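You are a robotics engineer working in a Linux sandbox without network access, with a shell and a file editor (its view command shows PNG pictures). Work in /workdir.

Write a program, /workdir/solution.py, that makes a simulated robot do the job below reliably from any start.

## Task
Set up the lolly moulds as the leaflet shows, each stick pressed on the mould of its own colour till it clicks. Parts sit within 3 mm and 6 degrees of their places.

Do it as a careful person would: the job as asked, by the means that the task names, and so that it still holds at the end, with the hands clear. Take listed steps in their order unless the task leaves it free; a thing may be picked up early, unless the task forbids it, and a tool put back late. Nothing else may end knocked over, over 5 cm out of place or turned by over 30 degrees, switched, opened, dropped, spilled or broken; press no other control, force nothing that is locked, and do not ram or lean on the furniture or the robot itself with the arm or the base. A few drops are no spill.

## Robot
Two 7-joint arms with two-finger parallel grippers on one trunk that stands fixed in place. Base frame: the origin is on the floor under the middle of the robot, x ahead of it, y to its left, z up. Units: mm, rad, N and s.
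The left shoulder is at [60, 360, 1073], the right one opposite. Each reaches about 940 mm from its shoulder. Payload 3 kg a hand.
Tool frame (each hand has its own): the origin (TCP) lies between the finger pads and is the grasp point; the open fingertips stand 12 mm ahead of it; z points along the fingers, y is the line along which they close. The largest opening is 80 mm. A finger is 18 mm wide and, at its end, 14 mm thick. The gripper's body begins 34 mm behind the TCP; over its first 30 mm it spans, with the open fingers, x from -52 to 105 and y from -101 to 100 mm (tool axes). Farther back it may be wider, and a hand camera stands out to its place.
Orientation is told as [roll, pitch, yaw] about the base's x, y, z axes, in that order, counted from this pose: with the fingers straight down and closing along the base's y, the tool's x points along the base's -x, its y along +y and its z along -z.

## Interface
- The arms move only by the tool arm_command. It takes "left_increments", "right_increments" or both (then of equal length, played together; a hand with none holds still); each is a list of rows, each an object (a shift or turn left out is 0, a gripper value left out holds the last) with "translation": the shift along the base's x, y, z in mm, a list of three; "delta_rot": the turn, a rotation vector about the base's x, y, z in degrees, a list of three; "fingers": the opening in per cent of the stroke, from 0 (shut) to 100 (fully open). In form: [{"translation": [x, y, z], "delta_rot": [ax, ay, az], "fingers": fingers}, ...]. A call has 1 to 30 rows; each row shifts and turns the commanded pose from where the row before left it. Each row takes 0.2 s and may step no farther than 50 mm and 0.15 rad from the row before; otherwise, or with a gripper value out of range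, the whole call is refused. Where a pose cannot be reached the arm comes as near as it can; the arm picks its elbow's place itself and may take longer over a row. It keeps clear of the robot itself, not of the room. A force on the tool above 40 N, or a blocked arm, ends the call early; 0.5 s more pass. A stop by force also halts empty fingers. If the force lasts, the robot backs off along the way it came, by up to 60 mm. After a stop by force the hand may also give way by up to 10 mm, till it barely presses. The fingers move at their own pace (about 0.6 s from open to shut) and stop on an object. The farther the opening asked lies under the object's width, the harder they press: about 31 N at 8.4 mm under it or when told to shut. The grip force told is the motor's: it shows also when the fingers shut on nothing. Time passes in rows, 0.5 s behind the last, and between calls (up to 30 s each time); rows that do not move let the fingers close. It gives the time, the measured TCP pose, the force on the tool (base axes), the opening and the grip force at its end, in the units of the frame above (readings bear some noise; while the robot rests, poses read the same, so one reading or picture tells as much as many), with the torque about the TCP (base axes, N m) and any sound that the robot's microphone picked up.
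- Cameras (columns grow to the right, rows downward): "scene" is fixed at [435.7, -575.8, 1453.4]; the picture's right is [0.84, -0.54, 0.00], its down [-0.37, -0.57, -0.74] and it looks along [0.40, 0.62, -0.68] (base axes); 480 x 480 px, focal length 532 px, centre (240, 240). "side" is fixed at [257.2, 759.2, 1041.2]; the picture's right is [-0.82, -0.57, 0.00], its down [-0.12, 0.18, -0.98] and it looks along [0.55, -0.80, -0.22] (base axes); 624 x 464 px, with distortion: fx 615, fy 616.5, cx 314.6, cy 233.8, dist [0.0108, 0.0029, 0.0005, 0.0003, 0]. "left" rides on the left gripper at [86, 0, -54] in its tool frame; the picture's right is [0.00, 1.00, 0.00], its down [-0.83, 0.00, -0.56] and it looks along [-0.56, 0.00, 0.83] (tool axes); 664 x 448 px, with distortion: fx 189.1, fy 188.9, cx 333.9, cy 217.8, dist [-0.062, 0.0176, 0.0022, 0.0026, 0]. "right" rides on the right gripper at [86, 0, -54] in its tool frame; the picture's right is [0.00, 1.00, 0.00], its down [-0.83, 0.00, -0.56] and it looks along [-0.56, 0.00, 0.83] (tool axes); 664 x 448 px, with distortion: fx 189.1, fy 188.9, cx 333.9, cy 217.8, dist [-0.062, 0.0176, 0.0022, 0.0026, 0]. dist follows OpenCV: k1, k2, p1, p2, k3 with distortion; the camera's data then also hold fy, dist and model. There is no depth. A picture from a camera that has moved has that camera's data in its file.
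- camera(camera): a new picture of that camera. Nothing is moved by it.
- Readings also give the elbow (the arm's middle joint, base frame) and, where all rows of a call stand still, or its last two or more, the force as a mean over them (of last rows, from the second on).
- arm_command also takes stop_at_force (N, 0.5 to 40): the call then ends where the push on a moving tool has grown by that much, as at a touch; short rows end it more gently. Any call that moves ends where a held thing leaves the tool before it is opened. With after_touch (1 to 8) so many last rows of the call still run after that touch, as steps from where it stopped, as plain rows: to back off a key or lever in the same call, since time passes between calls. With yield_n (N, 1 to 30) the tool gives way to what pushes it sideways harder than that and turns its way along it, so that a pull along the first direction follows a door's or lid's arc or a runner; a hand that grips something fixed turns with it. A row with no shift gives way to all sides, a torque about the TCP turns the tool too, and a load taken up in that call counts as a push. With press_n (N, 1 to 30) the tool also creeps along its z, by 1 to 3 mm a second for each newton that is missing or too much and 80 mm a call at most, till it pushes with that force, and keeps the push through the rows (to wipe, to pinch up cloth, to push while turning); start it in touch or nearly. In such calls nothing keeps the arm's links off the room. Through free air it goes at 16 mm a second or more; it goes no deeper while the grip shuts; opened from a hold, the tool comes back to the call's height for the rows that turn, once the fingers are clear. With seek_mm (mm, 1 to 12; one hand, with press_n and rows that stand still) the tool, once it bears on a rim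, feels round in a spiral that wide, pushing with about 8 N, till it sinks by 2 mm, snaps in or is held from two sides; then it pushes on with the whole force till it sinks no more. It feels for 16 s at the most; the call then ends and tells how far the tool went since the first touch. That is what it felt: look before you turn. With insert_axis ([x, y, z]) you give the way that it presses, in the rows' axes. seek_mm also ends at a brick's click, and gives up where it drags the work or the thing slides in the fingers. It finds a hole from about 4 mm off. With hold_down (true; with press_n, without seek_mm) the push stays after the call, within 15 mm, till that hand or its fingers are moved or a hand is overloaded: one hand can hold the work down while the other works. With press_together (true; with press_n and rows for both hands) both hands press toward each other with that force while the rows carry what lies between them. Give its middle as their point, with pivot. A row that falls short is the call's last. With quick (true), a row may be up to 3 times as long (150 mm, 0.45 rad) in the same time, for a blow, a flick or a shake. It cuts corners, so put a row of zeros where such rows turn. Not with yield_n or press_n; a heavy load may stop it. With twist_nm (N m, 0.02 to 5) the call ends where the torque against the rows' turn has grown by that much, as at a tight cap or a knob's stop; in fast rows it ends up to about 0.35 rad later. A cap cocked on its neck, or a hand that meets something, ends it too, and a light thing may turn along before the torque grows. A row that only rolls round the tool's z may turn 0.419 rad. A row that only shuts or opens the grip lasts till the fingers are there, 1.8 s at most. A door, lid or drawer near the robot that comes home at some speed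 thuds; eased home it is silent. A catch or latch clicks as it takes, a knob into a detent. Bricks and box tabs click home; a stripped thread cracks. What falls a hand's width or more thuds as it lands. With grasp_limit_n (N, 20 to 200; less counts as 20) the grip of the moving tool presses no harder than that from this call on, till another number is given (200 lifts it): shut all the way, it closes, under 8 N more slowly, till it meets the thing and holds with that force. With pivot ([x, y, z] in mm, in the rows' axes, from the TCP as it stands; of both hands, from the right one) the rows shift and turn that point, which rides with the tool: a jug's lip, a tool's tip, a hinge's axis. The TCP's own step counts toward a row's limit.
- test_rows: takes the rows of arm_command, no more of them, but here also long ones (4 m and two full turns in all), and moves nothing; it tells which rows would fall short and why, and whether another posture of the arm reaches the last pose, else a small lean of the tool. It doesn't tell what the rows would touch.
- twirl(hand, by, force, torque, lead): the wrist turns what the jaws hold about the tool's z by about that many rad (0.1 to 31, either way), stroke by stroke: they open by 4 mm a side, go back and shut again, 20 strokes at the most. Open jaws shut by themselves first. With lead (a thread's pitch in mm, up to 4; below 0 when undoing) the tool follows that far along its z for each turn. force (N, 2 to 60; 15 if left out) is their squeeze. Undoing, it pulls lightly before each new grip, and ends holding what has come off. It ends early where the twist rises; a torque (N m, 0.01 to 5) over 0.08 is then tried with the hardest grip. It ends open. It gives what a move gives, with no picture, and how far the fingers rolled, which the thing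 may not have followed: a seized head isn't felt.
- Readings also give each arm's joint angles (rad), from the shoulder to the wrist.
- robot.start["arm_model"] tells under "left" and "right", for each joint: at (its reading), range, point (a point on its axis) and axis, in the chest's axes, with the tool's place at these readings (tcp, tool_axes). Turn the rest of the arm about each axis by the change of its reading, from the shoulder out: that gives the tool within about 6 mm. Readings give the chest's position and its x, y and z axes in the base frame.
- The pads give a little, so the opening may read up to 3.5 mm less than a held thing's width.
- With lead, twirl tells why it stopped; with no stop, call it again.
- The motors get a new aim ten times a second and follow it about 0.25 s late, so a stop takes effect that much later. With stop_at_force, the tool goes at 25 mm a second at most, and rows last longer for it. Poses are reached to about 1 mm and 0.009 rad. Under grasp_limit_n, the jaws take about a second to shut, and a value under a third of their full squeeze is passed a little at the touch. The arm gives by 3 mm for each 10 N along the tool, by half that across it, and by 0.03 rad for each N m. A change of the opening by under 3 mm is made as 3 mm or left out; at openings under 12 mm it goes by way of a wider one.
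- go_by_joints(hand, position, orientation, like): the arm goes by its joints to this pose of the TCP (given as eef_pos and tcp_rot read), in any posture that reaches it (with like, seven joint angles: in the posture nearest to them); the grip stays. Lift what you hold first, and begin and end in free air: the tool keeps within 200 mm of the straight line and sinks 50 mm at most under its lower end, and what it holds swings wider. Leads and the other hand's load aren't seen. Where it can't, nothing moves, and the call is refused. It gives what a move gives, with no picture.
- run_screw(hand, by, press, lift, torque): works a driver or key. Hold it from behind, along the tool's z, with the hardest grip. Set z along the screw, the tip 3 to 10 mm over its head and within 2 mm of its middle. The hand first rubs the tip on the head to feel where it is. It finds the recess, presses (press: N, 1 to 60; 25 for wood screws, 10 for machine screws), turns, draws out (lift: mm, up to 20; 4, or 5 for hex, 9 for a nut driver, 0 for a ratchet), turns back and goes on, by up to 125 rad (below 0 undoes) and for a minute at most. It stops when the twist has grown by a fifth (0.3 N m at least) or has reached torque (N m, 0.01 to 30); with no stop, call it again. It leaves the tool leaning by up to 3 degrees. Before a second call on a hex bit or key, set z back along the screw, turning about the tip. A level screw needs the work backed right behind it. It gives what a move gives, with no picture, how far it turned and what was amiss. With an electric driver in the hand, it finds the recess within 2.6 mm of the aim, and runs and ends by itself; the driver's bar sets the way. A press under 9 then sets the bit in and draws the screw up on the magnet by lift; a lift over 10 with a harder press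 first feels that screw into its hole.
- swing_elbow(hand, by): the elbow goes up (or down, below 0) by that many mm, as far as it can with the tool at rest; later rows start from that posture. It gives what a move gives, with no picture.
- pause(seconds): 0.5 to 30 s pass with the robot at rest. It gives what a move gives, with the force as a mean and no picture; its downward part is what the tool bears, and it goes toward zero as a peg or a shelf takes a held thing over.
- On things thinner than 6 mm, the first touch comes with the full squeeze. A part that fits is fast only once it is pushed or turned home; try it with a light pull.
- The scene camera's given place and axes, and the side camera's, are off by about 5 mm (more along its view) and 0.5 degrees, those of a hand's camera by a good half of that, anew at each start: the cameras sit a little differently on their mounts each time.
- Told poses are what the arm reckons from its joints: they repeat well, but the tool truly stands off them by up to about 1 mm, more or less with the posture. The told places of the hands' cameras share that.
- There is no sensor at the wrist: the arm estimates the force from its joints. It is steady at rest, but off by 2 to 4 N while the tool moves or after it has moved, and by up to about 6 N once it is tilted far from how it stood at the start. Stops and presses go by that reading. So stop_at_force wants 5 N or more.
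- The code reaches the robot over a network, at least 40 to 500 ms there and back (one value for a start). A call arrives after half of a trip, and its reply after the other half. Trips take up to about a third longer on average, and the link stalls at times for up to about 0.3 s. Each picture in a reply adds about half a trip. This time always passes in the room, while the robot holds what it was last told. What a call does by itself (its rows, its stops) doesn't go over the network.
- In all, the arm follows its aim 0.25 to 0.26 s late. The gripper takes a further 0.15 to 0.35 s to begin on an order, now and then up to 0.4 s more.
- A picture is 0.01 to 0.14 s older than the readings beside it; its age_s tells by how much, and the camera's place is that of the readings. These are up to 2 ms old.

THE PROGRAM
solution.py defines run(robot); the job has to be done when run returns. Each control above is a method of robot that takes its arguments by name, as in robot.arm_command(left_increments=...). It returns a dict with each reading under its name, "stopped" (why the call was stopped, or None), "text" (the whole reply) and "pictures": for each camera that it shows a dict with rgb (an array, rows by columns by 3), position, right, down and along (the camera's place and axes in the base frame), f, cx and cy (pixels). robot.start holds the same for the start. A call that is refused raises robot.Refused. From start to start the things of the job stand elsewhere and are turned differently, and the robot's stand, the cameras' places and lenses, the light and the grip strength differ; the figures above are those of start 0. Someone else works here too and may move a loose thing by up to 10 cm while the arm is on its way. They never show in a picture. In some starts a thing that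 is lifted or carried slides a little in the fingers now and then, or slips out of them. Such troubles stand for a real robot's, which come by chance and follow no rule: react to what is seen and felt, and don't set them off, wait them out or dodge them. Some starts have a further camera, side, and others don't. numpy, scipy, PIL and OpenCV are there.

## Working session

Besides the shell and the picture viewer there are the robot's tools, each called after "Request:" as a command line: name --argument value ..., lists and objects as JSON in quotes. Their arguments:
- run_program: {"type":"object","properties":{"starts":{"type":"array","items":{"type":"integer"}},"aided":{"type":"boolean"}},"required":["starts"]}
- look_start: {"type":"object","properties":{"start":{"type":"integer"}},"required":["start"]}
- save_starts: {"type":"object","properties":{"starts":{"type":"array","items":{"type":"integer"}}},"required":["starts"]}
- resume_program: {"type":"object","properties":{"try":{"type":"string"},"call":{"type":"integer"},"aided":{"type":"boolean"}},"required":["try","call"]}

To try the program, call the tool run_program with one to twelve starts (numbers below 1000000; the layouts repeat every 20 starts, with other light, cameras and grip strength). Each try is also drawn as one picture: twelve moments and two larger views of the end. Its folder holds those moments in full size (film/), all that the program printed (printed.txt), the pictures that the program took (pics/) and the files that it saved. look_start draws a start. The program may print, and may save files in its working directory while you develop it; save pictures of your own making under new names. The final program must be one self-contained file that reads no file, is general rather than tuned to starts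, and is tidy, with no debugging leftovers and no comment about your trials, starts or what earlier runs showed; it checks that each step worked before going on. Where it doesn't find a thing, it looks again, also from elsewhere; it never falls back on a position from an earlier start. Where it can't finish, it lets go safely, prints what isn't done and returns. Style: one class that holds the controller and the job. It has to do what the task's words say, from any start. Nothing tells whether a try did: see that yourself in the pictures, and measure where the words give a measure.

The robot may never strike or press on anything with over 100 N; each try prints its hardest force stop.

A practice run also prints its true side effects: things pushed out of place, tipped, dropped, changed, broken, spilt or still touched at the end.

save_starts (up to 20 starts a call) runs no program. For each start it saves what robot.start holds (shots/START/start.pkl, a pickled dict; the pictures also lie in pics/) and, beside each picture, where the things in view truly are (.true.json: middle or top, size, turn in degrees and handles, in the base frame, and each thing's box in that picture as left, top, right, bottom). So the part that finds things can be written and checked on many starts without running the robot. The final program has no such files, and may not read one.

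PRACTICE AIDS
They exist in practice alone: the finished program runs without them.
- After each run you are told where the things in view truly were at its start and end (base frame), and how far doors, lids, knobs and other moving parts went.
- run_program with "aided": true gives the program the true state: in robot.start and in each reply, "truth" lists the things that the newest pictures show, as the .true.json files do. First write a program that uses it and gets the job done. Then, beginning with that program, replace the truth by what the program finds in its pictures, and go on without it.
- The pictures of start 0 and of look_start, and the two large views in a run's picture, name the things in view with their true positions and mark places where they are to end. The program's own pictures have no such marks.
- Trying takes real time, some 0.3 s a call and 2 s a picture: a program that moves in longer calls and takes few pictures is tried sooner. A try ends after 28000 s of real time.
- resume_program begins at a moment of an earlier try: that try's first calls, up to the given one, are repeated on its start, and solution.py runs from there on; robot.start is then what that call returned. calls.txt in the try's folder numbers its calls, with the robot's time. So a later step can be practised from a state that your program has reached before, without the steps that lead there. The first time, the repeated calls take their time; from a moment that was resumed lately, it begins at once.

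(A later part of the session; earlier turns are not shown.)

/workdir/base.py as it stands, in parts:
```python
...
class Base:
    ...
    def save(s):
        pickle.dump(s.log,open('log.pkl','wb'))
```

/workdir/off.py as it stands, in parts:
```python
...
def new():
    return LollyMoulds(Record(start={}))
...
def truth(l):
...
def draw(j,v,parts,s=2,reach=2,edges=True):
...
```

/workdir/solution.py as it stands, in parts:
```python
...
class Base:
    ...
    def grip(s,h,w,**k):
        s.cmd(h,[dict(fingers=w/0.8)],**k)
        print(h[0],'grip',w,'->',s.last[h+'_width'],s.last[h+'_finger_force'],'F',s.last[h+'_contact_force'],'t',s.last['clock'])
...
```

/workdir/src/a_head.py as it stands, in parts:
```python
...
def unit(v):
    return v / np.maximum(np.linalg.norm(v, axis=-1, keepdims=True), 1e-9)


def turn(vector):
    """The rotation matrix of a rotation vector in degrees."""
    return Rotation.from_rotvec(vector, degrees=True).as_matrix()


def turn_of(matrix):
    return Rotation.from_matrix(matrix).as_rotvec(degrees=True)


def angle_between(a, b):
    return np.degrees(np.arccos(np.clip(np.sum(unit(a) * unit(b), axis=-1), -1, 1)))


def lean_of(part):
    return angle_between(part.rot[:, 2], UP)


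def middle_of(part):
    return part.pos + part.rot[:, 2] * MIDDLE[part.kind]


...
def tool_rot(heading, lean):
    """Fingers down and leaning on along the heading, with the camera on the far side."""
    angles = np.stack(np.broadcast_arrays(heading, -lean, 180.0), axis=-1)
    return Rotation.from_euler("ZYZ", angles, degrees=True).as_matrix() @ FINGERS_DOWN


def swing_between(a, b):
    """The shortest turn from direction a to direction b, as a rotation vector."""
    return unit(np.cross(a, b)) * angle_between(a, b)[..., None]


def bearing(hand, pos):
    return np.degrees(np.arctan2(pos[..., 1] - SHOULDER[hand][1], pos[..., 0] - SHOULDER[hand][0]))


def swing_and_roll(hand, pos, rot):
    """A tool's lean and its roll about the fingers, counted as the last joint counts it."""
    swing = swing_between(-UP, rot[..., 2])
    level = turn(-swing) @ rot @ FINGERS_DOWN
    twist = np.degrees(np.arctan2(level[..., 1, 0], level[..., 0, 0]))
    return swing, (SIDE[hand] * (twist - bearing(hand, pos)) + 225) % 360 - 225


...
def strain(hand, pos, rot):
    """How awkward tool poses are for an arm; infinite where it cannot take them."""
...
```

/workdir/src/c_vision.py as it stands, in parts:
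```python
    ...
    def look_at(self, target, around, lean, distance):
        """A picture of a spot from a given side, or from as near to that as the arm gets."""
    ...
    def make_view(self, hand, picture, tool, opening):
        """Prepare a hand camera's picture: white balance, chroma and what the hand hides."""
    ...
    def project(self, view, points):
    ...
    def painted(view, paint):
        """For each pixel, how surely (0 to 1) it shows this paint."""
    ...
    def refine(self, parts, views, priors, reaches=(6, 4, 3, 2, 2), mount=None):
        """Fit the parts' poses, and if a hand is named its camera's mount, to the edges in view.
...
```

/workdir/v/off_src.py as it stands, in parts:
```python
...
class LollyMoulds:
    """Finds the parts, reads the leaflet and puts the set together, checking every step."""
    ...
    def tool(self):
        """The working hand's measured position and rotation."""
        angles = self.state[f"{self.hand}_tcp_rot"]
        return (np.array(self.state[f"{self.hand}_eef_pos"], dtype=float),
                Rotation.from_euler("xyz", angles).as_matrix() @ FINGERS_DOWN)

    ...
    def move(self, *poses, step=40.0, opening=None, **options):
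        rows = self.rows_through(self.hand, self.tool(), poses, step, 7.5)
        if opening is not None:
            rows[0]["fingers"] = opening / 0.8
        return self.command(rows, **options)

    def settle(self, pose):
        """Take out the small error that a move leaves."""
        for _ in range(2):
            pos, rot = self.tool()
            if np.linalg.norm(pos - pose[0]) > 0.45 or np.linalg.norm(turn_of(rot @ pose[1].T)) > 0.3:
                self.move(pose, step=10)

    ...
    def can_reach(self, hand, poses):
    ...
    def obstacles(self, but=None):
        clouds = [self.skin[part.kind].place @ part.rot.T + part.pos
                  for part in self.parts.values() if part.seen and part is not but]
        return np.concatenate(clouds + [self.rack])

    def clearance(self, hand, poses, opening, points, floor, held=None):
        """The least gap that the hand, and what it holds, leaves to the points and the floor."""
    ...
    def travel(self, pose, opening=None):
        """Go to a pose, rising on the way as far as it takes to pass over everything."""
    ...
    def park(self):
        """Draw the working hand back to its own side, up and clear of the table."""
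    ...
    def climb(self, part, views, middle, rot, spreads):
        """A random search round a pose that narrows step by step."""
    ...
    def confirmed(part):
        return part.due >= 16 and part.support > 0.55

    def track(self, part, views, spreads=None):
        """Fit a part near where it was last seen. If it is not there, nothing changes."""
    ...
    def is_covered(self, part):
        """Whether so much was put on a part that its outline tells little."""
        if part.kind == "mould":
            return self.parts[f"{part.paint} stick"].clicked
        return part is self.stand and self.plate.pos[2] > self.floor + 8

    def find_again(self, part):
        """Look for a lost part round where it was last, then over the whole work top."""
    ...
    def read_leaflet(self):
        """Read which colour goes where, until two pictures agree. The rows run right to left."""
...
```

```bash
cd /workdir && cat > src/e_job.py <<'E'
    # ------------------------------------------------------------------ planning

    def goal(self, part):
        """Where a part belongs, going by where the thing under it really is."""
        if part is self.plate:
            rot = self.stand.rot @ turn(UP * 180 * (part.rot[:, 0] @ self.stand.rot[:, 0] < 0))
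            return self.stand.pos + PLATE_SEAT * UP, rot
        if part.kind == "stick":
            mould = self.parts[f"{part.paint} mould"]
            return mould.pos + MOULD_HEIGHT * mould.rot[:, 2], np.eye(3)
        ahead = self.plate.rot @ turn(UP * 180 * (self.plate.rot[:, 0] @ self.stand.rot[:, 0] < 0))
        slot = [*self.slots[part.paint], MOULD_SEAT - PLATE_SEAT]
        return self.plate.pos + ahead @ slot, np.eye(3)

    def support_of(self, part):
        if part.kind == "stick":
            return self.parts[f"{part.paint} mould"]
        return self.stand if part is self.plate else self.plate

    def in_place(self, part):
        pos, rot = self.goal(part)
        off = part.pos - pos
        turned = np.linalg.norm(turn_of(part.rot @ rot.T)) if part is self.plate else lean_of(part)
        return (part.seen and np.hypot(*off[:2]) < 2.8 and abs(off[2]) < 3.5 and turned < 5
                and (part.clicked or part.kind != "stick"))

    def free_spots(self, part, hand):
        """A few clear spots on the work top, among the things, that this hand reaches."""
        points = self.obstacles(but=part)[:, :2]
        spots = np.mgrid[ROOM[0, 0]:ROOM[1, 0]:15, ROOM[0, 1]:ROOM[1, 1]:15].reshape(2, -1).T
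        spots = spots[[cv2.pointPolygonTest(self.work_area, tuple(s), True) > 15 for s in spots]]
        room = np.array([np.linalg.norm(points - spot, axis=1).min() for spot in spots])
        off_stand = abs((spots - self.stand.pos[:2]) @ self.stand.rot[:2, :2]) > [67, 112]
        far = np.linalg.norm(spots - SHOULDER[hand][:2], axis=1)
        merit = np.minimum(room, 90) - 0.05 * np.linalg.norm(spots - part.pos[:2], axis=1)
        merit[(room < 40) | (far > 770) | ~off_stand.any(1)] = -np.inf
        chosen = []
        while len(chosen) < 3 and np.isfinite(merit.max(initial=-np.inf)):
            chosen.append(np.r_[spots[merit.argmax()], self.floor])
            merit[np.linalg.norm(spots - chosen[-1][:2], axis=1) < 50] = -np.inf
        return chosen

    def resting_poses(self, part, hand, purpose):
        """Poses to put a part in: its goal, upright for a better grip, or lying more handily."""
        if purpose == "goal":
            return [self.goal(part)]
        poses = []
        if purpose == "upright" and part.kind == "stick":  # with its stem in its mould or the rack
            for hole in [self.goal(part)[0]] + [part.home] * (part.home is not None):
                towards = unit((SHOULDER[hand] - hole) * [1, 1, 0])
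                for height, lean in ((16, 0), (28, 0), (24, 14)):
                    rot = turn(np.cross(UP, towards) * -lean)
                    poses.append((hole + (height - 42) * UP + 42 * rot[:, 2], rot))
            return poses
        for spot in self.free_spots(part, hand):
            if purpose == "upright":
                poses.append((spot, np.eye(3)))
                continue
            for around in (25, 0, 55):
                lean = 85 if part.kind == "mould" else 114
                rot = turn(UP * (bearing(hand, spot) + SIDE[hand] * around)) @ turn([0, -lean, 0])
                pos = spot - MIDDLE[part.kind] * rot[:, 2] * [1, 1, 0]
                poses.append((pos - UP * (self.fine[part.kind].place @ rot[2]).min(), rot))
        return poses

    def plan_placing(self, hand, held, purpose, poses, points):
        """The best (cost, tool pose) that brings a held part to one of the poses, or None."""
        part = held.part
        grip_lean = angle_between(held.rot[:, 2], -UP)
        if purpose != "lying" and not held.by_top:
            return None
        if purpose == "goal" and grip_lean > (38 if part.kind == "stick" else 52):
            return None
        spins = turn(np.outer(np.arange(0, 360, 180 if part.kind in FLAT else 6), UP))
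        options = []
        for rank, (pos, rot) in enumerate(poses):
            rots = rot @ spins @ held.rot.T
            places = pos - rots @ held.pos
            costs = strain(hand, places, rots) + 3 * rank
            options += [(costs[k], places[k], rots[k]) for k in np.argsort(costs)[:20]]
        best = None
        for cost, pos, rot in sorted(options, key=lambda option: option[0]):
            if cost >= (best[0] if best else np.inf):
                break
            path = [(pos + UP * rise, rot) for rise in (0, 20, 45)]
            gap = self.clearance(hand, path, held.width + 12, points, self.floor - 2)
            cost += 2 * max(7 - gap, 0)
            if gap > 2.5 and (not best or cost < best[0]):
                best = cost, (pos, rot)
        return best

    def grasps(self, part, hand):
        """Ways for a hand to take a part, cheapest first."""
        standing = lean_of(part) < 40 or part.kind in FLAT
        leans = np.array([22, 28, 34, 15, 8, 0, 42]) if standing else np.arange(-140, 141, 8)
        spins = np.arange(0, 360, 180 if part.kind in FLAT else 8 if standing else 10)
        spins, leans = (grid.ravel() for grid in np.meshgrid(spins, leans))
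        rots = part.rot @ tool_rot(spins, leans)
        grasps = []
        for height, width, opening, cost in HOLDS[part.kind]:
            for back in (0,) if standing else (0, 4, 8):
                places = part.pos + height * part.rot[:, 2] - back * rots[:, :, 2]
                costs = strain(hand, places, rots) + 0.3 * abs(leans - 22) + cost + back
                costs += 6 * (hand != self.hand) + 30 * abs(rots[:, 2, 1])
                for k in np.flatnonzero(np.isfinite(costs) & (rots[:, 2, 2] < -0.55)):
                    along = lean_of(part) < 40 and part.kind not in FLAT
                    away = part.rot[:, 2] if along else unit(UP - rots[k, 2, 1] * rots[k, :, 1])
                    grasps.append(Record(
                        part=part, hand=hand, cost=costs[k], tool=(places[k], rots[k]), away=away,
                        pos=(part.pos - places[k]) @ rots[k], rot=rots[k].T @ part.rot, width=width,
                        opening=opening, by_top=height > 10, style=(hand, height, back, leans[k])))
        return grasps

    def plan_grasp(self, part):
        """A grasp that is free and in reach and lets the part be put where it is of most use."""
        points = self.obstacles(but=part)
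        own = self.skin[part.kind].place @ part.rot.T + part.pos
        floor = min(self.floor, own[:, 2].min())
        grasps = sorted((g for hand in SIDE for g in self.grasps(part, hand)), key=lambda g: g.cost)
        gaps = {}
        for purpose in ("goal", "upright", "lying")[:1 if part is self.plate else 3]:
            poses = {hand: self.resting_poses(part, hand, purpose) for hand in SIDE}
            placings, options = {}, []
            for number, grasp in enumerate(grasps):
                if len(options) >= 12 and grasp.cost > min(option[0] for option in options):
                    break
                if number not in gaps:
                    gaps[number] = self.room_for(grasp, points, own, floor)
                if gaps[number] < 2:
                    continue
                if grasp.style not in placings or part is self.plate:
                    placings[grasp.style] = self.plan_placing(
                        grasp.hand, grasp, purpose, poses[grasp.hand], points)
                if placings[grasp.style]:
                    cost = grasp.cost + placings[grasp.style][0] + 2 * max(9 - gaps[number], 0)
                    options.append((cost, grasp))
            for _, grasp in sorted(options, key=lambda option: option[0])[:25]:
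                pos, rot = grasp.tool
                above = (pos + 75 * grasp.away, rot)
                if self.can_reach(grasp.hand, [above, grasp.tool]):
                    grasp.purpose = purpose
                    return grasp
        raise RuntimeError(f"there is no way to take hold of the {part.name}")

    def room_for(self, grasp, points, own, floor):
        """The gap that a grasp and the way to it leave; 0 if the hand would meet the part or floor."""
        pos, rot = grasp.tool
        if self.clearance(grasp.hand, [grasp.tool], grasp.opening, own, floor) < 1.2:
            return 0
        path = [(pos + rise * grasp.away, rot) for rise in (0, 15, 35, 70)]
        return self.clearance(grasp.hand, path, grasp.opening, points, -np.inf)

    # ------------------------------------------------------------------ handling

    def take(self, part):
        """Go to a part and close on it. False if it is not where it was: then it is planned anew."""
        grasp = self.plan_grasp(part)
        self.use(grasp.hand)
        pos, rot = grasp.tool
        planned = Record(**vars(part))
        ahead = unit(rot[:, 0] * [1, 1, 0])
        for rise, back in ((75, 15), (30, 0), (0, 0)):
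            shift = part.pos - planned.pos
            twist = part.rot @ planned.rot.T if part.kind in FLAT else np.eye(3)
            pose = (pos + shift + rise * grasp.away - back * ahead, twist @ rot)
            if back:
                self.travel(pose, opening=grasp.opening)
            elif rise:
                self.move(pose, step=25)
            elif not self.move(pose, step=10, stop_at_force=9):
                raise RuntimeError(f"the hand met something on its way to the {part.name}")
            view = self.look()
            before = Record(**vars(part))
            found = self.follow(part, view)
            if back:
                for other in self.parts.values():
                    near = other.seen and np.linalg.norm(other.pos - part.pos) < 190
                    if near and other is not part and not self.is_covered(other):
                        if not self.track(other, [view]) and other.due > 40:
                            self.follow(other, view)
                gap = self.room_for(grasp, self.obstacles(but=part), np.zeros((0, 3)), -np.inf)
                found = found and (gap > 1 or None)
            turned = np.linalg.norm(turn_of(part.rot @ before.rot.T)) * (part.kind in FLAT)
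            if not found or np.linalg.norm(part.pos - before.pos) > 3.5 or turned > 3:
                part.seen = found is not False
                self.move((pose[0] + (75 - rise) * grasp.away, pose[1]), step=20)
                return False
        self.grip(0)
        if not -4 < self.width() - grasp.width < 3:
            self.grip(grasp.opening)
            raise RuntimeError(f"the fingers did not close well on the {part.name}")
        grasp.width = self.width()
        pos, rot = self.tool()
        grasp.pos, grasp.rot = (part.pos - pos) @ rot * [1, 0, 1], rot.T @ part.rot
        grasp.origin = (pos, rot)
        self.held = grasp
        return True

    def check_grip(self, view):
        """Measure how the part sits in the fingers now; return by how much that has changed."""
        held, part = self.held, self.held.part
        pos, rot = view.tool
        part.pos, part.rot = pos + rot @ held.pos, rot @ held.rot
        for wide in (False, True):
            start = (part.pos, part.rot)
            if wide:
                start = self.climb(part, [view], middle_of(part), part.rot, (6, 6, 6, 12, 12, 12))[1:]
            trial = Record(**{**vars(part), "pos": start[0], "rot": start[1]})
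            spreads = (6, 1, 6, 2, 8, 2) if wide else (2, 0.7, 1, 0.15, 0.6, 0.4)
            self.refine([trial], [view], [(*start, rot, spreads)], (8, 5, 3, 2, 2))
            if self.confirmed(trial) and (wide or trial.support > 0.72):
                change = np.linalg.norm(trial.pos - part.pos)
                change += 0.7 * np.linalg.norm(turn_of(trial.rot @ part.rot.T))
                part.pos, part.rot = trial.pos, trial.rot
                held.pos, held.rot = (part.pos - pos) @ rot, rot.T @ part.rot
                return change
        raise RuntimeError(f"the {part.name} cannot be made out in the fingers")

    def tool_for(self, pose, like):
        """The tool pose that brings the held part to a pose, turned as much like a given one as can be."""
        held = self.held
        rot = like @ held.rot
        if held.part.kind in FLAT:
            rot = min((pose[1] @ turn(UP * half) for half in (0, 180)),
                      key=lambda option: np.linalg.norm(option - rot))
        else:
            rot = turn(swing_between(rot[:, 2], pose[1][:, 2])) @ rot
        rot = rot @ held.rot.T
        return pose[0] - rot @ held.pos, rot

    def let_go(self, rise=70):
        """Open the fingers just enough and draw the hand up and away from the part."""
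        opening = self.held.width + 12
        self.held = None
        self.grip(opening)
        pos, rot = self.tool()
        self.move((pos + 30 * UP, rot), (pos + rise * UP - 12 * unit(rot[:, 0] * [1, 1, 0]), rot), step=20)

    def carry(self):
        """Lift the held part and put it in its place, or else down where it can be taken better."""
        held, part = self.held, self.held.part
        pos, rot = self.tool()
        off = part.pos - self.goal(part)[0]
        if part.kind == "stick" and np.hypot(*off[:2]) < 6 and off[2] < 24 and lean_of(part) < 10:
            return self.insert(rot)
        if not self.move((pos + 12 * held.away, rot), step=6, stop_at_force=22):
            raise RuntimeError(f"the {part.name} is caught")
        self.move((pos + 60 * held.away, rot), step=25)
        self.check_grip(self.look())
        points = self.obstacles(but=part)
        for purpose in ("goal", "upright", "lying")[:1 if part is self.plate else 3]:
            poses = self.resting_poses(part, self.hand, purpose)
            while poses:
                plan = self.plan_placing(self.hand, held, purpose, poses, points)
                if plan and self.can_reach(self.hand, [(plan[1][0] + 50 * UP, plan[1][1]), plan[1]]):
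                    return self.put_in_place(plan[1]) if purpose == "goal" else self.put_aside(plan[1])
                poses = poses[1:] if plan else []
        raise RuntimeError(f"the {part.name} cannot be put anywhere as it is held")

    def put_aside(self, pose):
        part = self.held.part
        self.travel((pose[0] + 35 * UP, pose[1]))
        self.check_grip(self.look())
        self.move(pose, step=6, stop_at_force=6)
        pos, rot = self.tool()
        part.pos, part.rot, part.seen = pos + rot @ self.held.pos, rot @ self.held.rot, False
        self.let_go()
        self.study(part)

    def put_in_place(self, pose):
        """From a little way off, measure the target and the held part in one picture; then go in."""
        part, below = self.held.part, self.support_of(self.held.part)
        back = {"plate": 105, "mould": 10, "stick": 20}[part.kind] * unit(pose[1][:, 0] * [1, 1, 0])
        points = self.obstacles(but=part)
        for rise in range(40, 200, 6):
            path = [(pose[0] + rise * UP - share * back, pose[1]) for share in (1, 0.5, 0)]
            if self.clearance(self.hand, path, self.width(), points, self.floor, self.held) > 13:
                break
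        self.travel(path[0])
        for _ in range(6):
            view = self.look()
            self.check_grip(view)
            before = below.pos
            if not self.follow(below, view):
                raise RuntimeError(f"the {below.name} is not to be seen where it was")
            if np.linalg.norm(below.pos - before) < 3.5:
                break
            pose = self.tool_for(self.goal(part), pose[1])
            self.travel((pose[0] + rise * UP - back, pose[1]))
        pose = self.tool_for(self.goal(part), pose[1])
        self.move((pose[0] + rise * UP, pose[1]), step=25)
        self.insert(pose[1])

    def insert(self, like):
        """Hover just short of the fit, check the grip once more and lower the part till it sits."""
        part = self.held.part
        hover = {"plate": 22, "mould": 42, "stick": 22}[part.kind]
        for attempt in range(3):
            for _ in range(4):
                pos, rot = self.tool_for(self.goal(part), like)
                self.move((pos + hover * UP, rot), step=15)
                self.settle((pos + hover * UP, rot))
                if self.check_grip(self.look()) < 0.8:
                    break
            pos, rot = self.tool_for(self.goal(part), like)
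            if part.kind == "stick":
                part.clicked = seated = self.press((pos, rot))
            else:
                self.move((pos - 6 * UP, rot), step=4, stop_at_force=7)
                seated = self.tool()[0][2] - pos[2] < 4
            if seated:
                break
        else:
            raise RuntimeError(f"the {part.name} does not go into its place")
        part.pos, part.rot = self.goal(part)
        self.let_go()
        self.check_seat(part)

    def press(self, pose):
        """Push a stick down, a little harder each time, until it clicks or the push is too hard."""
        force = f"{self.hand}_contact_force"
        idle, depth = self.state[force][2], 1.0
        if not self.move((pose[0] - depth * UP, pose[1]), step=3, stop_at_force=28):
            return False
        while not self.state.get("heard") and self.state[force][2] - idle < 28 and depth < 28:
            self.command([{"translation": [0, 0, -2.5]}])
            depth += 2.5
        clicked = bool(self.state.get("heard"))
        slack = self.tool()[0][2] - (pose[0][2] - depth)
        self.command([{"translation": [0, 0, max(slack, 0) / 2]}] * 2)
        return clicked

    def check_seat(self, part):
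        """See that a part just let go of sits where it should."""
        seat = Record(**vars(part))
        if not self.track(part, [self.look()], (3, 3, 0.5, 1, 1, 3)) or not self.in_place(part):
            self.study(part)
        if self.in_place(part):
            level = turn(swing_between(part.rot[:, 2], UP))
            top = part.pos + MOULD_HEIGHT * (part.kind == "mould") * (part.rot[:, 2] - UP)
            part.pos, part.rot = np.r_[top[:2], seat.pos[2]], level @ part.rot
        else:
            part.clicked = False

    def make_safe(self):
        """After trouble: put a held part back where it came from, and raise the hand."""
        for _ in range(2):
            try:
                if self.held:
                    held, (pos, rot) = self.held, self.tool()
                    if np.linalg.norm(pos - held.origin[0]) > 15:
                        self.move((pos + 30 * UP, rot), step=15, stop_at_force=25)
                        self.travel((held.origin[0] + 55 * held.away, held.origin[1]))
                    self.move(held.origin, step=5, stop_at_force=7)
                    self.let_go()
                elif self.hand:
                    pos, rot = self.tool()
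                    self.move((pos + UP * np.clip(self.floor + 150 - pos[2], 0, 90), rot), step=20)
                return
            except (RuntimeError, self.robot.Refused) as trouble:
                print(f"Trouble: {trouble}.")
        if self.held:
            self.let_go()

    # ------------------------------------------------------------------ the job

    def steps(self):
        """The parts in the leaflet's order: the plate, the moulds row by row, then the sticks."""
        return [self.plate] + [self.parts[f"{colour} {kind}"]
                               for kind in ("mould", "stick") for colour in self.slots]

    def fit_part(self, part):
        """Get one part into its place, whatever happens to it on the way."""
        troubles = 0
        for _ in range(16):
            if self.in_place(part) or troubles > 4:
                return
            try:
                if not part.seen:
                    self.find_again(part)
                elif self.take(part):
                    self.carry()
            except (RuntimeError, self.robot.Refused) as trouble:
                print(f"Trouble: {trouble}.")
                troubles += 1
                self.make_safe()
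                part.seen = False

    def inspect(self):
        """Look the set over from three sides; what is out of place then counts as not done."""
        self.use(self.hand or "left")
        views = [self.look_at(self.stand.pos + 70 * UP, *side) for side in CLOSE_LOOKS]
        for part in self.steps():
            if self.in_place(part) and not self.is_covered(part):
                part.seen = self.track(part, views, (4, 4, 2, 2, 2, 3)) or part.due < 40
                part.clicked = part.clicked and self.in_place(part)

    def run(self):
        try:
            self.survey()
            self.read_leaflet()
            for _ in range(3):
                for part in self.steps():
                    below = self.support_of(part)
                    if below is self.stand or self.in_place(below):
                        self.fit_part(part)
                self.inspect()
                if all(self.in_place(part) for part in self.steps()):
                    break
        except (RuntimeError, self.robot.Refused) as trouble:
            print(f"Trouble: {trouble}.")
        self.make_safe()
        try:
            self.park()
        except (RuntimeError, self.robot.Refused) as trouble:
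            print(f"Trouble: {trouble}.")
        left = [part.name for part in self.steps() if not self.in_place(part)]
        if left or not self.slots:
            print("Not done:", ", ".join(left) if self.slots else "the whole set")
        else:
            print("Done: the plate, six moulds and six sticks are in place.")


def run(robot):
    LollyMoulds(robot).run()
E
cat > devtail.py <<'E'


# ---- development harness
import pickle, time, traceback
def true_pose(t):
    n=t['name']; c=np.array(t['centre'],float)
    if n=='holed lolly plate': return 'plate',c,14.0
    if 'lolly mould' in n and n.split()[0] in COLOURS: return n.replace('lolly ',''),c,33.0
    if 'lolly stick' in n: return n.replace('lolly ',''),c,-4.5
class Dev(LollyMoulds):
    def __init__(s,robot):
        super().__init__(robot); s.f=open('log.txt','w'); s.pics=[]; s.T={}; s.calls=0; s.t0=time.time()
    def say(s,*a): print(f"[{s.state['clock']:.0f}]",*a,file=s.f,flush=True)
    def err(s,p):
        if p.name=='stand': return f"stand {np.round(p.pos-[785,33,730],1)} yaw {turn_of(p.rot)[2]:.2f} s{p.support:.2f}/{p.due}"
        if p.name not in s.T: return f'{p.name} {p.pos.round(1)} lean {lean_of(p):.1f} s{p.support:.2f}/{p.due}'
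        c,h,t=s.T[p.name]
        y=f" yaw {(turn_of(p.rot)[2]-t['yaw'])%180-90:.1f}" if p.kind=='plate' else ''
        return f"{p.name} {np.round(p.pos+h*p.rot[:,2]-c,1)} lean {lean_of(p):.1f}/{t['tilt']}{y} s{p.support:.2f}/{p.due}"
    def look(s):
        r=s.robot.camera(camera=s.hand); pic=r['pictures'][s.hand]
        for t in r.get('truth',[]):
            q=true_pose(t)
            if q: s.T[q[0]]=(q[1],q[2],t)
        import copy
        s.pics.append(dict(cam=s.hand,pic=pic,state={k:v for k,v in s.state.items() if k not in('pictures','truth')},reply={'truth':r.get('truth',[])},tag='',parts=copy.deepcopy(s.parts),mounts=dict(s.mounts),floor=s.floor,rack=s.rack,area=s.work_area,slots=s.slots))
        return s.make_view(s.hand,pic,s.tool(),s.width())
    def command(s,rows,**k):
        try: return super().command(rows,**k)
        finally:
            if s.state['stopped'] or s.state.get('heard'): s.say('   cmd',s.state.get('heard'),str(s.state['stopped'])[:90],s.tool()[0],s.state[s.hand+'_contact_force'])
    def survey(s):
        super().survey(); s.say('mounts',{h:(m[0].round(1).tolist(),turn_of(m[1]).round(2).tolist()) for h,m in s.mounts.items()},'floor',round(s.floor,1))
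        for p in s.parts.values(): s.say('  ',s.err(p),p.seen)
    def maps_in(s,v):
        r=super().maps_in(v); s.say('map',len(s.pics)-1,[''.join(c[0] for c in m) for m in r]); return r
    def plan_grasp(s,p):
        t=time.time(); g=super().plan_grasp(p); sw,ro=swing_and_roll(g.hand,*g.tool)
        s.say('PLAN',p.name,p.pos.round(),f'lean {lean_of(p):.0f}',g.purpose,[x if isinstance(x,str) else int(x) for x in g.style],'open',g.opening,f'roll {ro:.0f} tilt {np.linalg.norm(sw):.0f} {time.time()-t:.1f}s'); return g
    def follow(s,p,v):
        b=p.pos; r=super().follow(p,v); s.say('  follow',len(s.pics)-1,r,s.err(p),f'moved {np.linalg.norm(p.pos-b):.1f}'); return r
    def check_grip(s,v):
        r=super().check_grip(v); s.say('  grip',len(s.pics)-1,s.err(s.held.part),f'chg {r:.1f}',s.held.pos.round(1),f'{angle_between(s.held.rot[:,2],-UP):.1f} w{s.width()}'); return r
    def press(s,pose):
        r=super().press(pose); s.say('  press',r,(s.tool()[0]-pose[0]).round(1),s.state[s.hand+'_contact_force']); return r
    def check_seat(s,p):
        super().check_seat(p); s.say('  seat',len(s.pics)-1,s.in_place(p),s.err(p),'off',(p.pos-s.goal(p)[0]).round(1))
    def study(s,p):
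        super().study(p); s.say('  study',len(s.pics)-1,p.seen,s.err(p),'lost:',[q.name for q in s.parts.values() if not q.seen])
    def put_aside(s,pose):
        s.say('ASIDE',pose[0].round(),np.round(np.r_[swing_and_roll(s.hand,*pose)])); super().put_aside(pose)
    def make_safe(s):
        s.say('SAFE',traceback.format_exc()[-200:].split('\n')[-2]); super().make_safe()
    def inspect(s):
        super().inspect()
        for p in s.steps(): s.say('  insp',s.in_place(p),s.err(p),(p.pos-s.goal(p)[0]).round(1))
#HOOK
def run(robot):
    d=Dev(robot)
    try: d.run()
    finally:
        d.say('real',round(time.time()-d.t0),'pics',len(d.pics))
        for p in d.pics: p['parts']={n:vars(q) for n,q in p['parts'].items()}
        pickle.dump(d.pics,open('log.pkl','wb'))
E
cat > mk.sh <<'E'
#!/bin/bash
cd /workdir; cat src/[a-z]_*.py > solution.py
if [ "$1" != final ]; then if [ -n "$1" ]; then sed "/#HOOK/r $1" devtail.py; else cat devtail.py; fi >> solution.py; fi
python -m py_compile solution.py && wc -l solution.py
E
chmod +x mk.sh; ./mk.sh
```

```text
1295 solution.py
```

Request:
run_program --starts '[3]' --aided true

```text
start 3: the program ran to its end; ended at 1528 s after 1266 calls; force stops 0; side effects: none; picture: runs/009_start3/film.png
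truly, at the start (base frame, mm): holed lolly plate middle [685.0, 313.0, 744.0], turned -90.0 degrees; red lolly mould middle [867.0, 363.0, 763.0], turned -90.0 degrees; yellow lolly mould middle [867.0, 223.0, 763.0], turned -90.0 degrees; green lolly mould middle [797.0, 363.0, 763.0], turned -90.0 degrees; blue lolly mould middle [867.0, 293.0, 763.0], turned -90.0 degrees; orange lolly mould middle [797.0, 293.0, 763.0], turned -90.0 degrees; purple lolly mould middle [797.0, 223.0, 763.0], turned -90.0 degrees; red lolly stick middle [796.0, -247.0, 775.0], turned -90.0 degrees; yellow lolly stick middle [714.0, -319.0, 775.0], turned -90.0 degrees; green lolly stick middle [796.0, -319.0, 775.0], turned -90.0 degrees; blue lolly stick middle [714.0, -175.0, 775.0], turned -90.0 degrees; orange lolly stick middle [796.0, -175.0, 775.0], turned -90.0 degrees; purple lolly stick middle [714.0, -247.0, 775.0], turned -90.0 degrees; lolly board middle [755.0, 43.0, 750.0], turned -90.0 degrees; lolly stand middle [777.0, 33.0, 755.0], turned -90.0 degrees
truly, at the end (base frame, mm): holed lolly plate middle [787.0, 32.0, 780.0], turned -90.0 degrees; red lolly mould middle [867.0, 364.0, 763.0], turned -90.0 degrees; yellow lolly mould middle [751.0, 33.0, 771.0], turned -138.0 degrees; green lolly mould middle [751.0, -30.0, 771.0], turned -143.0 degrees; blue lolly mould middle [823.0, 96.0, 771.0], turned -71.0 degrees; orange lolly mould middle [823.0, 32.0, 771.0], turned -147.0 degrees; purple lolly mould middle [821.0, -30.0, 771.0], turned -167.0 degrees; red lolly stick middle [796.0, -247.0, 775.0], turned -90.0 degrees; yellow lolly stick middle [751.0, 33.0, 800.0], turned -59.0 degrees; green lolly stick middle [751.0, -30.0, 800.0], turned -64.0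 degrees; blue lolly stick middle [823.0, 96.0, 800.0], turned -63.0 degrees; orange lolly stick middle [823.0, 32.0, 800.0], turned -58.0 degrees; purple lolly stick middle [714.0, -246.0, 775.0], turned -84.0 degrees
Trouble: the blue mould cannot be made out in the fingers.
Trouble: the yellow mould cannot be made out in the fingers.
Trouble: the red mould cannot be made out in the fingers.
Trouble: the purple stick cannot be made out in the fingers.
Trouble: the purple mould cannot be made out in the fingers.
Trouble: the blue mould cannot be made out in the fingers.
Trouble: there is no way to take hold of the purple mould.
Trouble: there is no way to take hold of the purple mould.
Trouble: there is no way to take hold of the purple mould.
Trouble: there is no way to take hold of the purple mould.
Trouble: there is no way to take hold of the purple mould.
Trouble: the red mould cannot be made out in the fingers.
Not done: purple mould, red mould, purple stick, red stick
```

```bash
cd /workdir; head -105 runs/009_start3/log.txt | cut -c1-170; tail -1 runs/009_start3/log.txt
```

```text
[71] mounts {'left': ([2.5, 0.6, 2.1], [-0.03, -0.09, -0.03]), 'right': ([-0.0, 0.1, 2.3], [0.11, -0.07, 0.03])} floor 731.4
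[71]    plate [ 0.5 -0.9  1.1] lean 0.0/0 yaw -0.1 s1.01/1225 True
[71]    stand [ 0.7 -0.6  1.5] yaw 0.06 s1.00/547 True
[71]    red mould [ 0.5 -0.8  1.2] lean 0.0/0 s0.82/568 True
[71]    orange mould [ 0.3 -0.8  1.4] lean 0.0/0 s1.00/658 True
[71]    yellow mould [ 0.3 -1.   1.4] lean 0.0/0 s0.97/631 True
[71]    green mould [ 0.3 -0.8  1.4] lean 0.0/0 s0.95/624 True
[71]    blue mould [ 0.3 -0.9  1.5] lean 0.0/0 s0.88/658 True
[71]    purple mould [ 0.4 -0.8  1.3] lean 0.0/0 s0.96/636 True
[71]    red stick [0.1 1.  0.5] lean 0.0/0 s1.00/360 True
[71]    orange stick [0.2 1.3 0.4] lean 0.0/0 s0.99/331 True
[71]    yellow stick [-0.6  0.6  1. ] lean 0.0/0 s1.00/219 True
[71]    green stick [0.2 0.6 0.6] lean 0.0/0 s0.97/357 True
[71]    blue stick [-0.5  1.4  0.5] lean 0.0/0 s0.97/345 True
[71]    purple stick [-0.5  1.1  0.8] lean 0.0/0 s0.97/330 True
[79] map 14 ['pobgyr']
[80] map 15 ['pobgyr']
[80] PLAN plate [686. 312. 731.] lean 0 goal ['left', 23, 0, 22] open 66 roll -176 tilt 22 0.3s
[88]   follow 16 True plate [1.1 0.1 1.1] lean 0.0/0 yaw 0.0 s0.99/197 moved 1.1
[89]   follow 17 True plate [1.  0.  1.2] lean 0.0/0 yaw 0.0 s0.98/158 moved 0.1
[91]   follow 18 True plate [ 1.  -0.1  1.3] lean 0.0/0 yaw 0.0 s0.85/133 moved 0.2
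[95]   grip 19 plate [1.3 0.5 1.1] lean 0.2/0 yaw 0.0 s0.85/133 chg 0.3 [-8.6 -0.2 22.6] 21.9 w49.6
[98]   grip 20 plate [ 0.6 -0.4  1.2] lean 0.3/0 yaw -0.0 s0.85/133 chg 0.6 [-8.2 -0.4 22.4] 22.0 w49.6
[98]   follow 20 True stand [ 0.7 -0.4  1.4] yaw 0.01 s0.99/73 moved 0.2
[103]   grip 21 plate [0.8 0.8 1.6] lean 0.5/1 yaw 0.0 s0.85/133 chg 0.6 [-8.6 -0.5 22.8] 21.9 w49.6
[105]    cmd None stopped in row 8 (left hand): the force on the tool changed by as much as was asked; the c [785.2  31.7 791.7] [1.3, 1.5, 1.9]
[108]   seat 22 True plate [0.6 0.  1.4] lean 0.0/0 yaw 0.0 s1.28/156 off [-0.2 -0.5  0. ]
[108] PLAN purple mould [798. 223. 731.] lean 0 goal ['left', 57, 0, 34] open 52 roll -132 tilt 34 1.1s
[112]   follow 23 True purple mould [ 0.4 -0.7  1.4] lean 0.0/0 s1.00/72 moved 0.7
[113]   follow 24 True purple mould [ 0.5 -0.7  1.4] lean 0.0/0 s0.89/94 moved 0.1
[115]   follow 25 True purple mould [ 0.6 -0.7  1.5] lean 0.0/0 s0.73/92 moved 0.1
[119]   grip 26 purple mould [ 0.3 -0.5  1.8] lean 0.1/0 s0.73/92 chg 0.9 [-30.7   0.1  47.3] 33.9 w37.2
[123]   grip 27 purple mould [ 0.1 -0.1  1.7] lean 0.4/0 s0.73/92 chg 0.3 [-30.5   0.   47.4] 33.8 w37.2
[123]   follow 27 True plate [ 0.6 -0.5  1.5] lean 0.0/0 yaw 0.0 s0.99/102 moved 0.5
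[125]   grip 28 purple mould [ 0.9 -0.4  2.4] lean 0.0/0 s0.73/92 chg 0.3 [-30.3   0.1  47.4] 33.8 w37.2
[128]    cmd None stopped in row 12 (left hand): the force on the tool changed by as much as was asked; the  [821.  -30.9 796.3] [3.0, 1.3, 2.9]
[131]   seat 29 True purple mould [ 0.7 -0.2  1.5] lean 0.0/0 s1.00/72 off [0.1 0.2 0. ]
[131] PLAN orange mould [797. 292. 732.] lean 0 goal ['left', 57, 0, 22] open 52 roll -148 tilt 22 1.6s
[135]   follow 30 True orange mould [ 0.6 -0.3  1.5] lean 0.0/0 s0.99/94 moved 0.4
[137]   follow 31 True orange mould [ 0.5 -0.4  1.5] lean 0.0/0 s0.98/94 moved 0.2
[139]   follow 32 True orange mould [ 0.5 -0.5  1.6] lean 0.0/0 s0.87/94 moved 0.1
[143]   grip 33 orange mould [ 0.5 -0.7  2.1] lean 0.2/1 s0.87/94 chg 1.2 [-21.    0.3  52.1] 22.1 w38.0
[146]   grip 34 orange mould [ 0.3 -1.1  1.9] lean 0.2/0 s0.87/94 chg 0.5 [-20.7   0.4  52.3] 22.1 w38.0
[146]   follow 34 True plate [ 0.6 -0.5  1.5] lean 0.0/0 yaw -0.0 s1.17/93 moved 0.0
[150]   grip 35 orange mould [ 0.1 -1.1  2.1] lean 0.4/1 s0.87/94 chg 0.2 [-20.8   0.5  52.3] 22.2 w38.0
[154]    cmd None stopped in row 13 (left hand): the force on the tool changed by as much as was asked; the  [821.6  31.9 796.4] [0.9, 0.8, 2.9]
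[156]   seat 36 True orange mould [ 0.  -0.1  1.5] lean 0.0/0 s1.00/73 off [0.4 0.4 0. ]
[156] PLAN blue mould [868. 293. 732.] lean 0 goal ['left', 57, 0, 22] open 52 roll -135 tilt 22 1.8s
[161]   follow 37 True blue mould [ 0.6 -0.3  1.5] lean 0.0/0 s0.83/94 moved 0.1
[162]   follow 38 True blue mould [ 0.6 -0.4  1.5] lean 0.0/0 s0.70/94 moved 0.1
[164]   follow 39 True blue mould [ 0.3 -0.5  1.6] lean 0.0/0 s0.67/94 moved 0.3
[168] SAFE RuntimeError: the blue mould cannot be made out in the fingers
[199]   study 46 True blue mould [ 5.7 -0.7  2.4] lean 9.9/0 s0.85/282 lost: []
[199] PLAN blue mould [878. 292. 733.] lean 10 goal ['left', 57, 0, 22] open 52 roll -118 tilt 28 2.6s
[206]   follow 47 True blue mould [ 5.5 -1.8  2.4] lean 9.7/0 s0.90/94 moved 1.9
[207]   follow 48 True blue mould [ 5.1 -1.6  2.4] lean 9.5/0 s0.66/94 moved 0.6
[209]   follow 49 False blue mould [ 5.1 -1.6  2.4] lean 9.5/0 s0.66/93 moved 0.0
[210] PLAN blue mould [877. 290. 733.] lean 9 goal ['left', 57, 0, 22] open 52 roll -116 tilt 26 2.2s
[213]   follow 50 True blue mould [ 4.9 -2.2  2.4] lean 9.4/0 s0.87/94 moved 1.3
[214]   follow 51 True blue mould [ 4.8 -2.   2.5] lean 9.1/0 s0.65/94 moved 0.4
[216]   follow 52 False blue mould [ 4.8 -2.   2.5] lean 9.1/0 s0.65/92 moved 0.0
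[218] PLAN blue mould [877. 289. 733.] lean 9 goal ['left', 57, 0, 22] open 52 roll -120 tilt 26 2.3s
[220]   follow 53 True blue mould [ 4.8 -2.8  2.5] lean 9.0/0 s0.87/94 moved 1.5
[222]   follow 54 True blue mould [ 4.3 -2.5  2.5] lean 8.8/0 s0.64/94 moved 0.7
[224]   follow 55 False blue mould [ 4.3 -2.5  2.5] lean 8.8/0 s0.64/94 moved 0.0
[225] PLAN blue mould [876. 288. 733.] lean 9 goal ['left', 57, 0, 22] open 52 roll -117 tilt 24 2.3s
[228]   follow 56 True blue mould [ 4.2 -3.2  2.5] lean 8.8/0 s0.85/94 moved 1.1
[229]   follow 57 True blue mould [ 4.  -2.7  2.5] lean 8.6/0 s0.61/94 moved 0.6
[231]   follow 58 False blue mould [ 4.  -2.7  2.5] lean 8.6/0 s0.61/94 moved 0.0
[233] PLAN blue mould [875. 287. 733.] lean 9 goal ['left', 57, 0, 22] open 52 roll -120 tilt 24 2.5s
[235]   follow 59 True blue mould [ 3.8 -3.5  2.5] lean 8.6/0 s0.88/94 moved 1.3
[236]   follow 60 True blue mould [ 4.  -2.9  2.5] lean 8.4/0 s0.60/94 moved 0.8
[238]   follow 61 False blue mould [ 4.  -2.9  2.5] lean 8.4/0 s0.60/94 moved 0.0
[240] PLAN blue mould [875. 287. 733.] lean 8 goal ['left', 57, 0, 22] open 52 roll -123 tilt 23 2.3s
[243]   follow 62 True blue mould [ 3.6 -3.3  2.5] lean 8.4/0 s0.84/94 moved 0.9
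[244]   follow 63 True blue mould [ 3.7 -3.2  2.5] lean 8.2/0 s0.67/94 moved 0.3
[246]   follow 64 False blue mould [ 3.7 -3.2  2.5] lean 8.2/0 s0.67/94 moved 0.0
[248] PLAN blue mould [874. 287. 733.] lean 8 goal ['left', 57, 0, 22] open 52 roll -117 tilt 22 2.3s
[250]   follow 65 True blue mould [ 3.3 -3.5  2.4] lean 8.1/0 s0.85/94 moved 0.9
[252]   follow 66 False blue mould [ 3.3 -3.5  2.4] lean 8.1/0 s0.85/94 moved 0.0
[253] PLAN blue mould [873. 286. 733.] lean 8 goal ['left', 57, 0, 22] open 52 roll -120 tilt 22 2.2s
[256]   follow 67 True blue mould [ 3.  -3.9  2.4] lean 8.2/0 s0.86/94 moved 0.9
[257]   follow 68 True blue mould [ 3.1 -3.4  2.4] lean 8.0/0 s0.61/94 moved 0.7
[259]   follow 69 False blue mould [ 3.1 -3.4  2.4] lean 8.0/0 s0.61/94 moved 0.0
[260] PLAN blue mould [873. 286. 733.] lean 8 goal ['left', 57, 0, 22] open 52 roll -123 tilt 21 2.2s
[263]   follow 70 True blue mould [ 2.6 -4.   2.4] lean 8.0/0 s0.84/94 moved 1.1
[264]   follow 71 True blue mould [ 2.7 -3.5  2.4] lean 7.8/0 s0.59/94 moved 0.6
[266]   follow 72 False blue mould [ 2.7 -3.5  2.4] lean 7.8/0 s0.59/94 moved 0.0
[268] PLAN blue mould [872. 286. 733.] lean 8 goal ['left', 57, 0, 22] open 52 roll -124 tilt 21 2.2s
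[270]   follow 73 True blue mould [ 2.6 -4.   2.4] lean 7.8/0 s0.82/94 moved 0.8
[272]   follow 74 True blue mould [ 2.4 -3.5  2.4] lean 7.6/0 s0.61/94 moved 0.7
[274]   follow 75 False blue mould [ 2.4 -3.5  2.4] lean 7.6/0 s0.61/94 moved 0.0
[275] PLAN blue mould [872. 286. 733.] lean 8 goal ['left', 57, 0, 22] open 52 roll -126 tilt 21 2.1s
[277]   follow 76 True blue mould [ 2.2 -4.1  2.4] lean 7.5/0 s0.85/94 moved 0.9
[279]   follow 77 True blue mould [ 2.3 -3.6  2.4] lean 7.3/0 s0.63/94 moved 0.7
[280]   follow 78 False blue mould [ 2.3 -3.6  2.4] lean 7.3/0 s0.63/94 moved 0.0
[282] PLAN blue mould [871. 286. 733.] lean 7 goal ['left', 57, 0, 22] open 52 roll -120 tilt 20 2.1s
[285]   follow 79 True blue mould [ 2.1 -3.8  2.4] lean 7.3/0 s0.80/94 moved 0.4
[286]   follow 80 False blue mould [ 2.1 -3.8  2.4] lean 7.3/0 s0.80/94 moved 0.0
[287] PLAN blue mould [871. 285. 733.] lean 7 goal ['left', 57, 0, 22] open 52 roll -121 tilt 20 2.2s
[290]   follow 81 True blue mould [ 1.9 -3.9  2.3] lean 7.3/0 s0.81/94 moved 0.3
[291]   follow 82 True blue mould [ 2.2 -3.4  2.3] lean 7.2/0 s0.60/94 moved 0.6
[293]   follow 83 False blue mould [ 2.2 -3.4  2.3] lean 7.2/0 s0.60/94 moved 0.0
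[295] PLAN blue mould [871. 286. 733.] lean 7 goal ['left', 57, 0, 22] open 52 roll -128 tilt 21 1.9s
[297]   follow 84 True blue mould [ 1.8 -4.1  2.3] lean 7.2/0 s0.84/94 moved 0.9
[1528] real 1863 pics 445
```

```bash
cd /workdir; grep -n "SAFE" -B1 runs/009_start3/log.txt | cut -c1-130 | head -20; cat >> off.py <<'E'
def load(run):
    return pickle.load(open(f'/workdir/runs/{run}/log.pkl','rb'))
def state(l,j=None,true=False):
    j=j or new(); j.mounts=dict(l['mounts']); j.slack=1.3; j.floor=l['floor']; j.rack=l['rack']; j.work_area=l['area']; j.slots=l['slots']; j.hand=l['cam']; j.state=l['state']
    for n,q in l['parts'].items(): vars(j.parts[n]).update(q)
    if true:
        for n,(p,R,t) in truth(l).items():
            if t['tilt']<3: q=j.parts[n]; q.pos,q.rot,q.seen=p+[0.5,-0.3,1.3],R.copy(),True
    return j
E
cat > t5.py <<'E'
from off import *
import sys
L=load(sys.argv[1]); ims=[]
for a in sys.argv[2:]:
    i,n=a.split(':'); l=L[int(i)]; j=state(l,true=True); v=view(j,l); q=j.parts[n.replace('_',' ')]
    ok=j.track(q,[v]); im=draw(j,v,[q],s=3); u=j.project(v,middle_of(q))*3
    m=cv2.resize(j.painted(v,q.paint),None,fx=3,fy=3); m=np.dstack([np.uint8(m*255)]*3)
    c=[np.pad(x,((200,200),(200,200),(0,0)))[int(u[1]):int(u[1])+400,int(u[0])+20:int(u[0])+380] for x in (im,m)]
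    ims.append(np.vstack(c)); print(a,ok,q.support,q.due)
save('v/a.png',np.hstack(ims))
E
python t5.py 009_start3 38:blue_mould 39:blue_mould 40:blue_mould 25:purple_mould
```

```text
51-[164]   follow 39 True blue mould [ 0.3 -0.5  1.6] lean 0.0/0 s0.67/94 moved 0.3
52:[168] SAFE RuntimeError: the blue mould cannot be made out in the fingers
--
130-[355]    cmd None stopped in row 11 (left hand): the force on the tool changed by as much as was asked; the  [747.2  34.8 797.
131:[357] SAFE RuntimeError: the yellow mould cannot be made out in the fingers
--
152-[439]   follow 124 True red mould [ 0.6 -0.3  1.5] lean 0.0/0 s0.68/94 moved 0.4
153:[443] SAFE RuntimeError: the red mould cannot be made out in the fingers
--
220-[593]   grip 177 purple stick [  5.2   5.1 -21.2] lean 10.2/34 s0.85/39 chg 17.9 [-12.8 -10.7  39.1] 51.8 w17.2
221:[595] SAFE RuntimeError: the purple stick cannot be made out in the fingers
--
316-[871]   follow 246 True purple mould [-0.1  0.9  0.4] lean 12.0/12 s0.77/71 moved 0.3
317:[875] SAFE RuntimeError: the purple mould cannot be made out in the fingers
--
322-[918]   follow 256 True blue mould [ 1.  -1.3  2.2] lean 2.7/0 s0.66/91 moved 0.5
323:[923] SAFE RuntimeError: the blue mould cannot be made out in the fingers
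--
471-[1283]   insp False red stick [ 1.  -0.5  0.5] lean 0.0/0 s0.94/50 [ -70.9 -610.2  -20.4]
472:[1283] SAFE RuntimeError: there is no way to take hold of the purple mould
38:blue_mould True 0.7021276595744681 94
39:blue_mould True 0.7021276595744681 94
40:blue_mould True 0.7205882352941176 68
25:purple_mould True 0.7419354838709677 93
```

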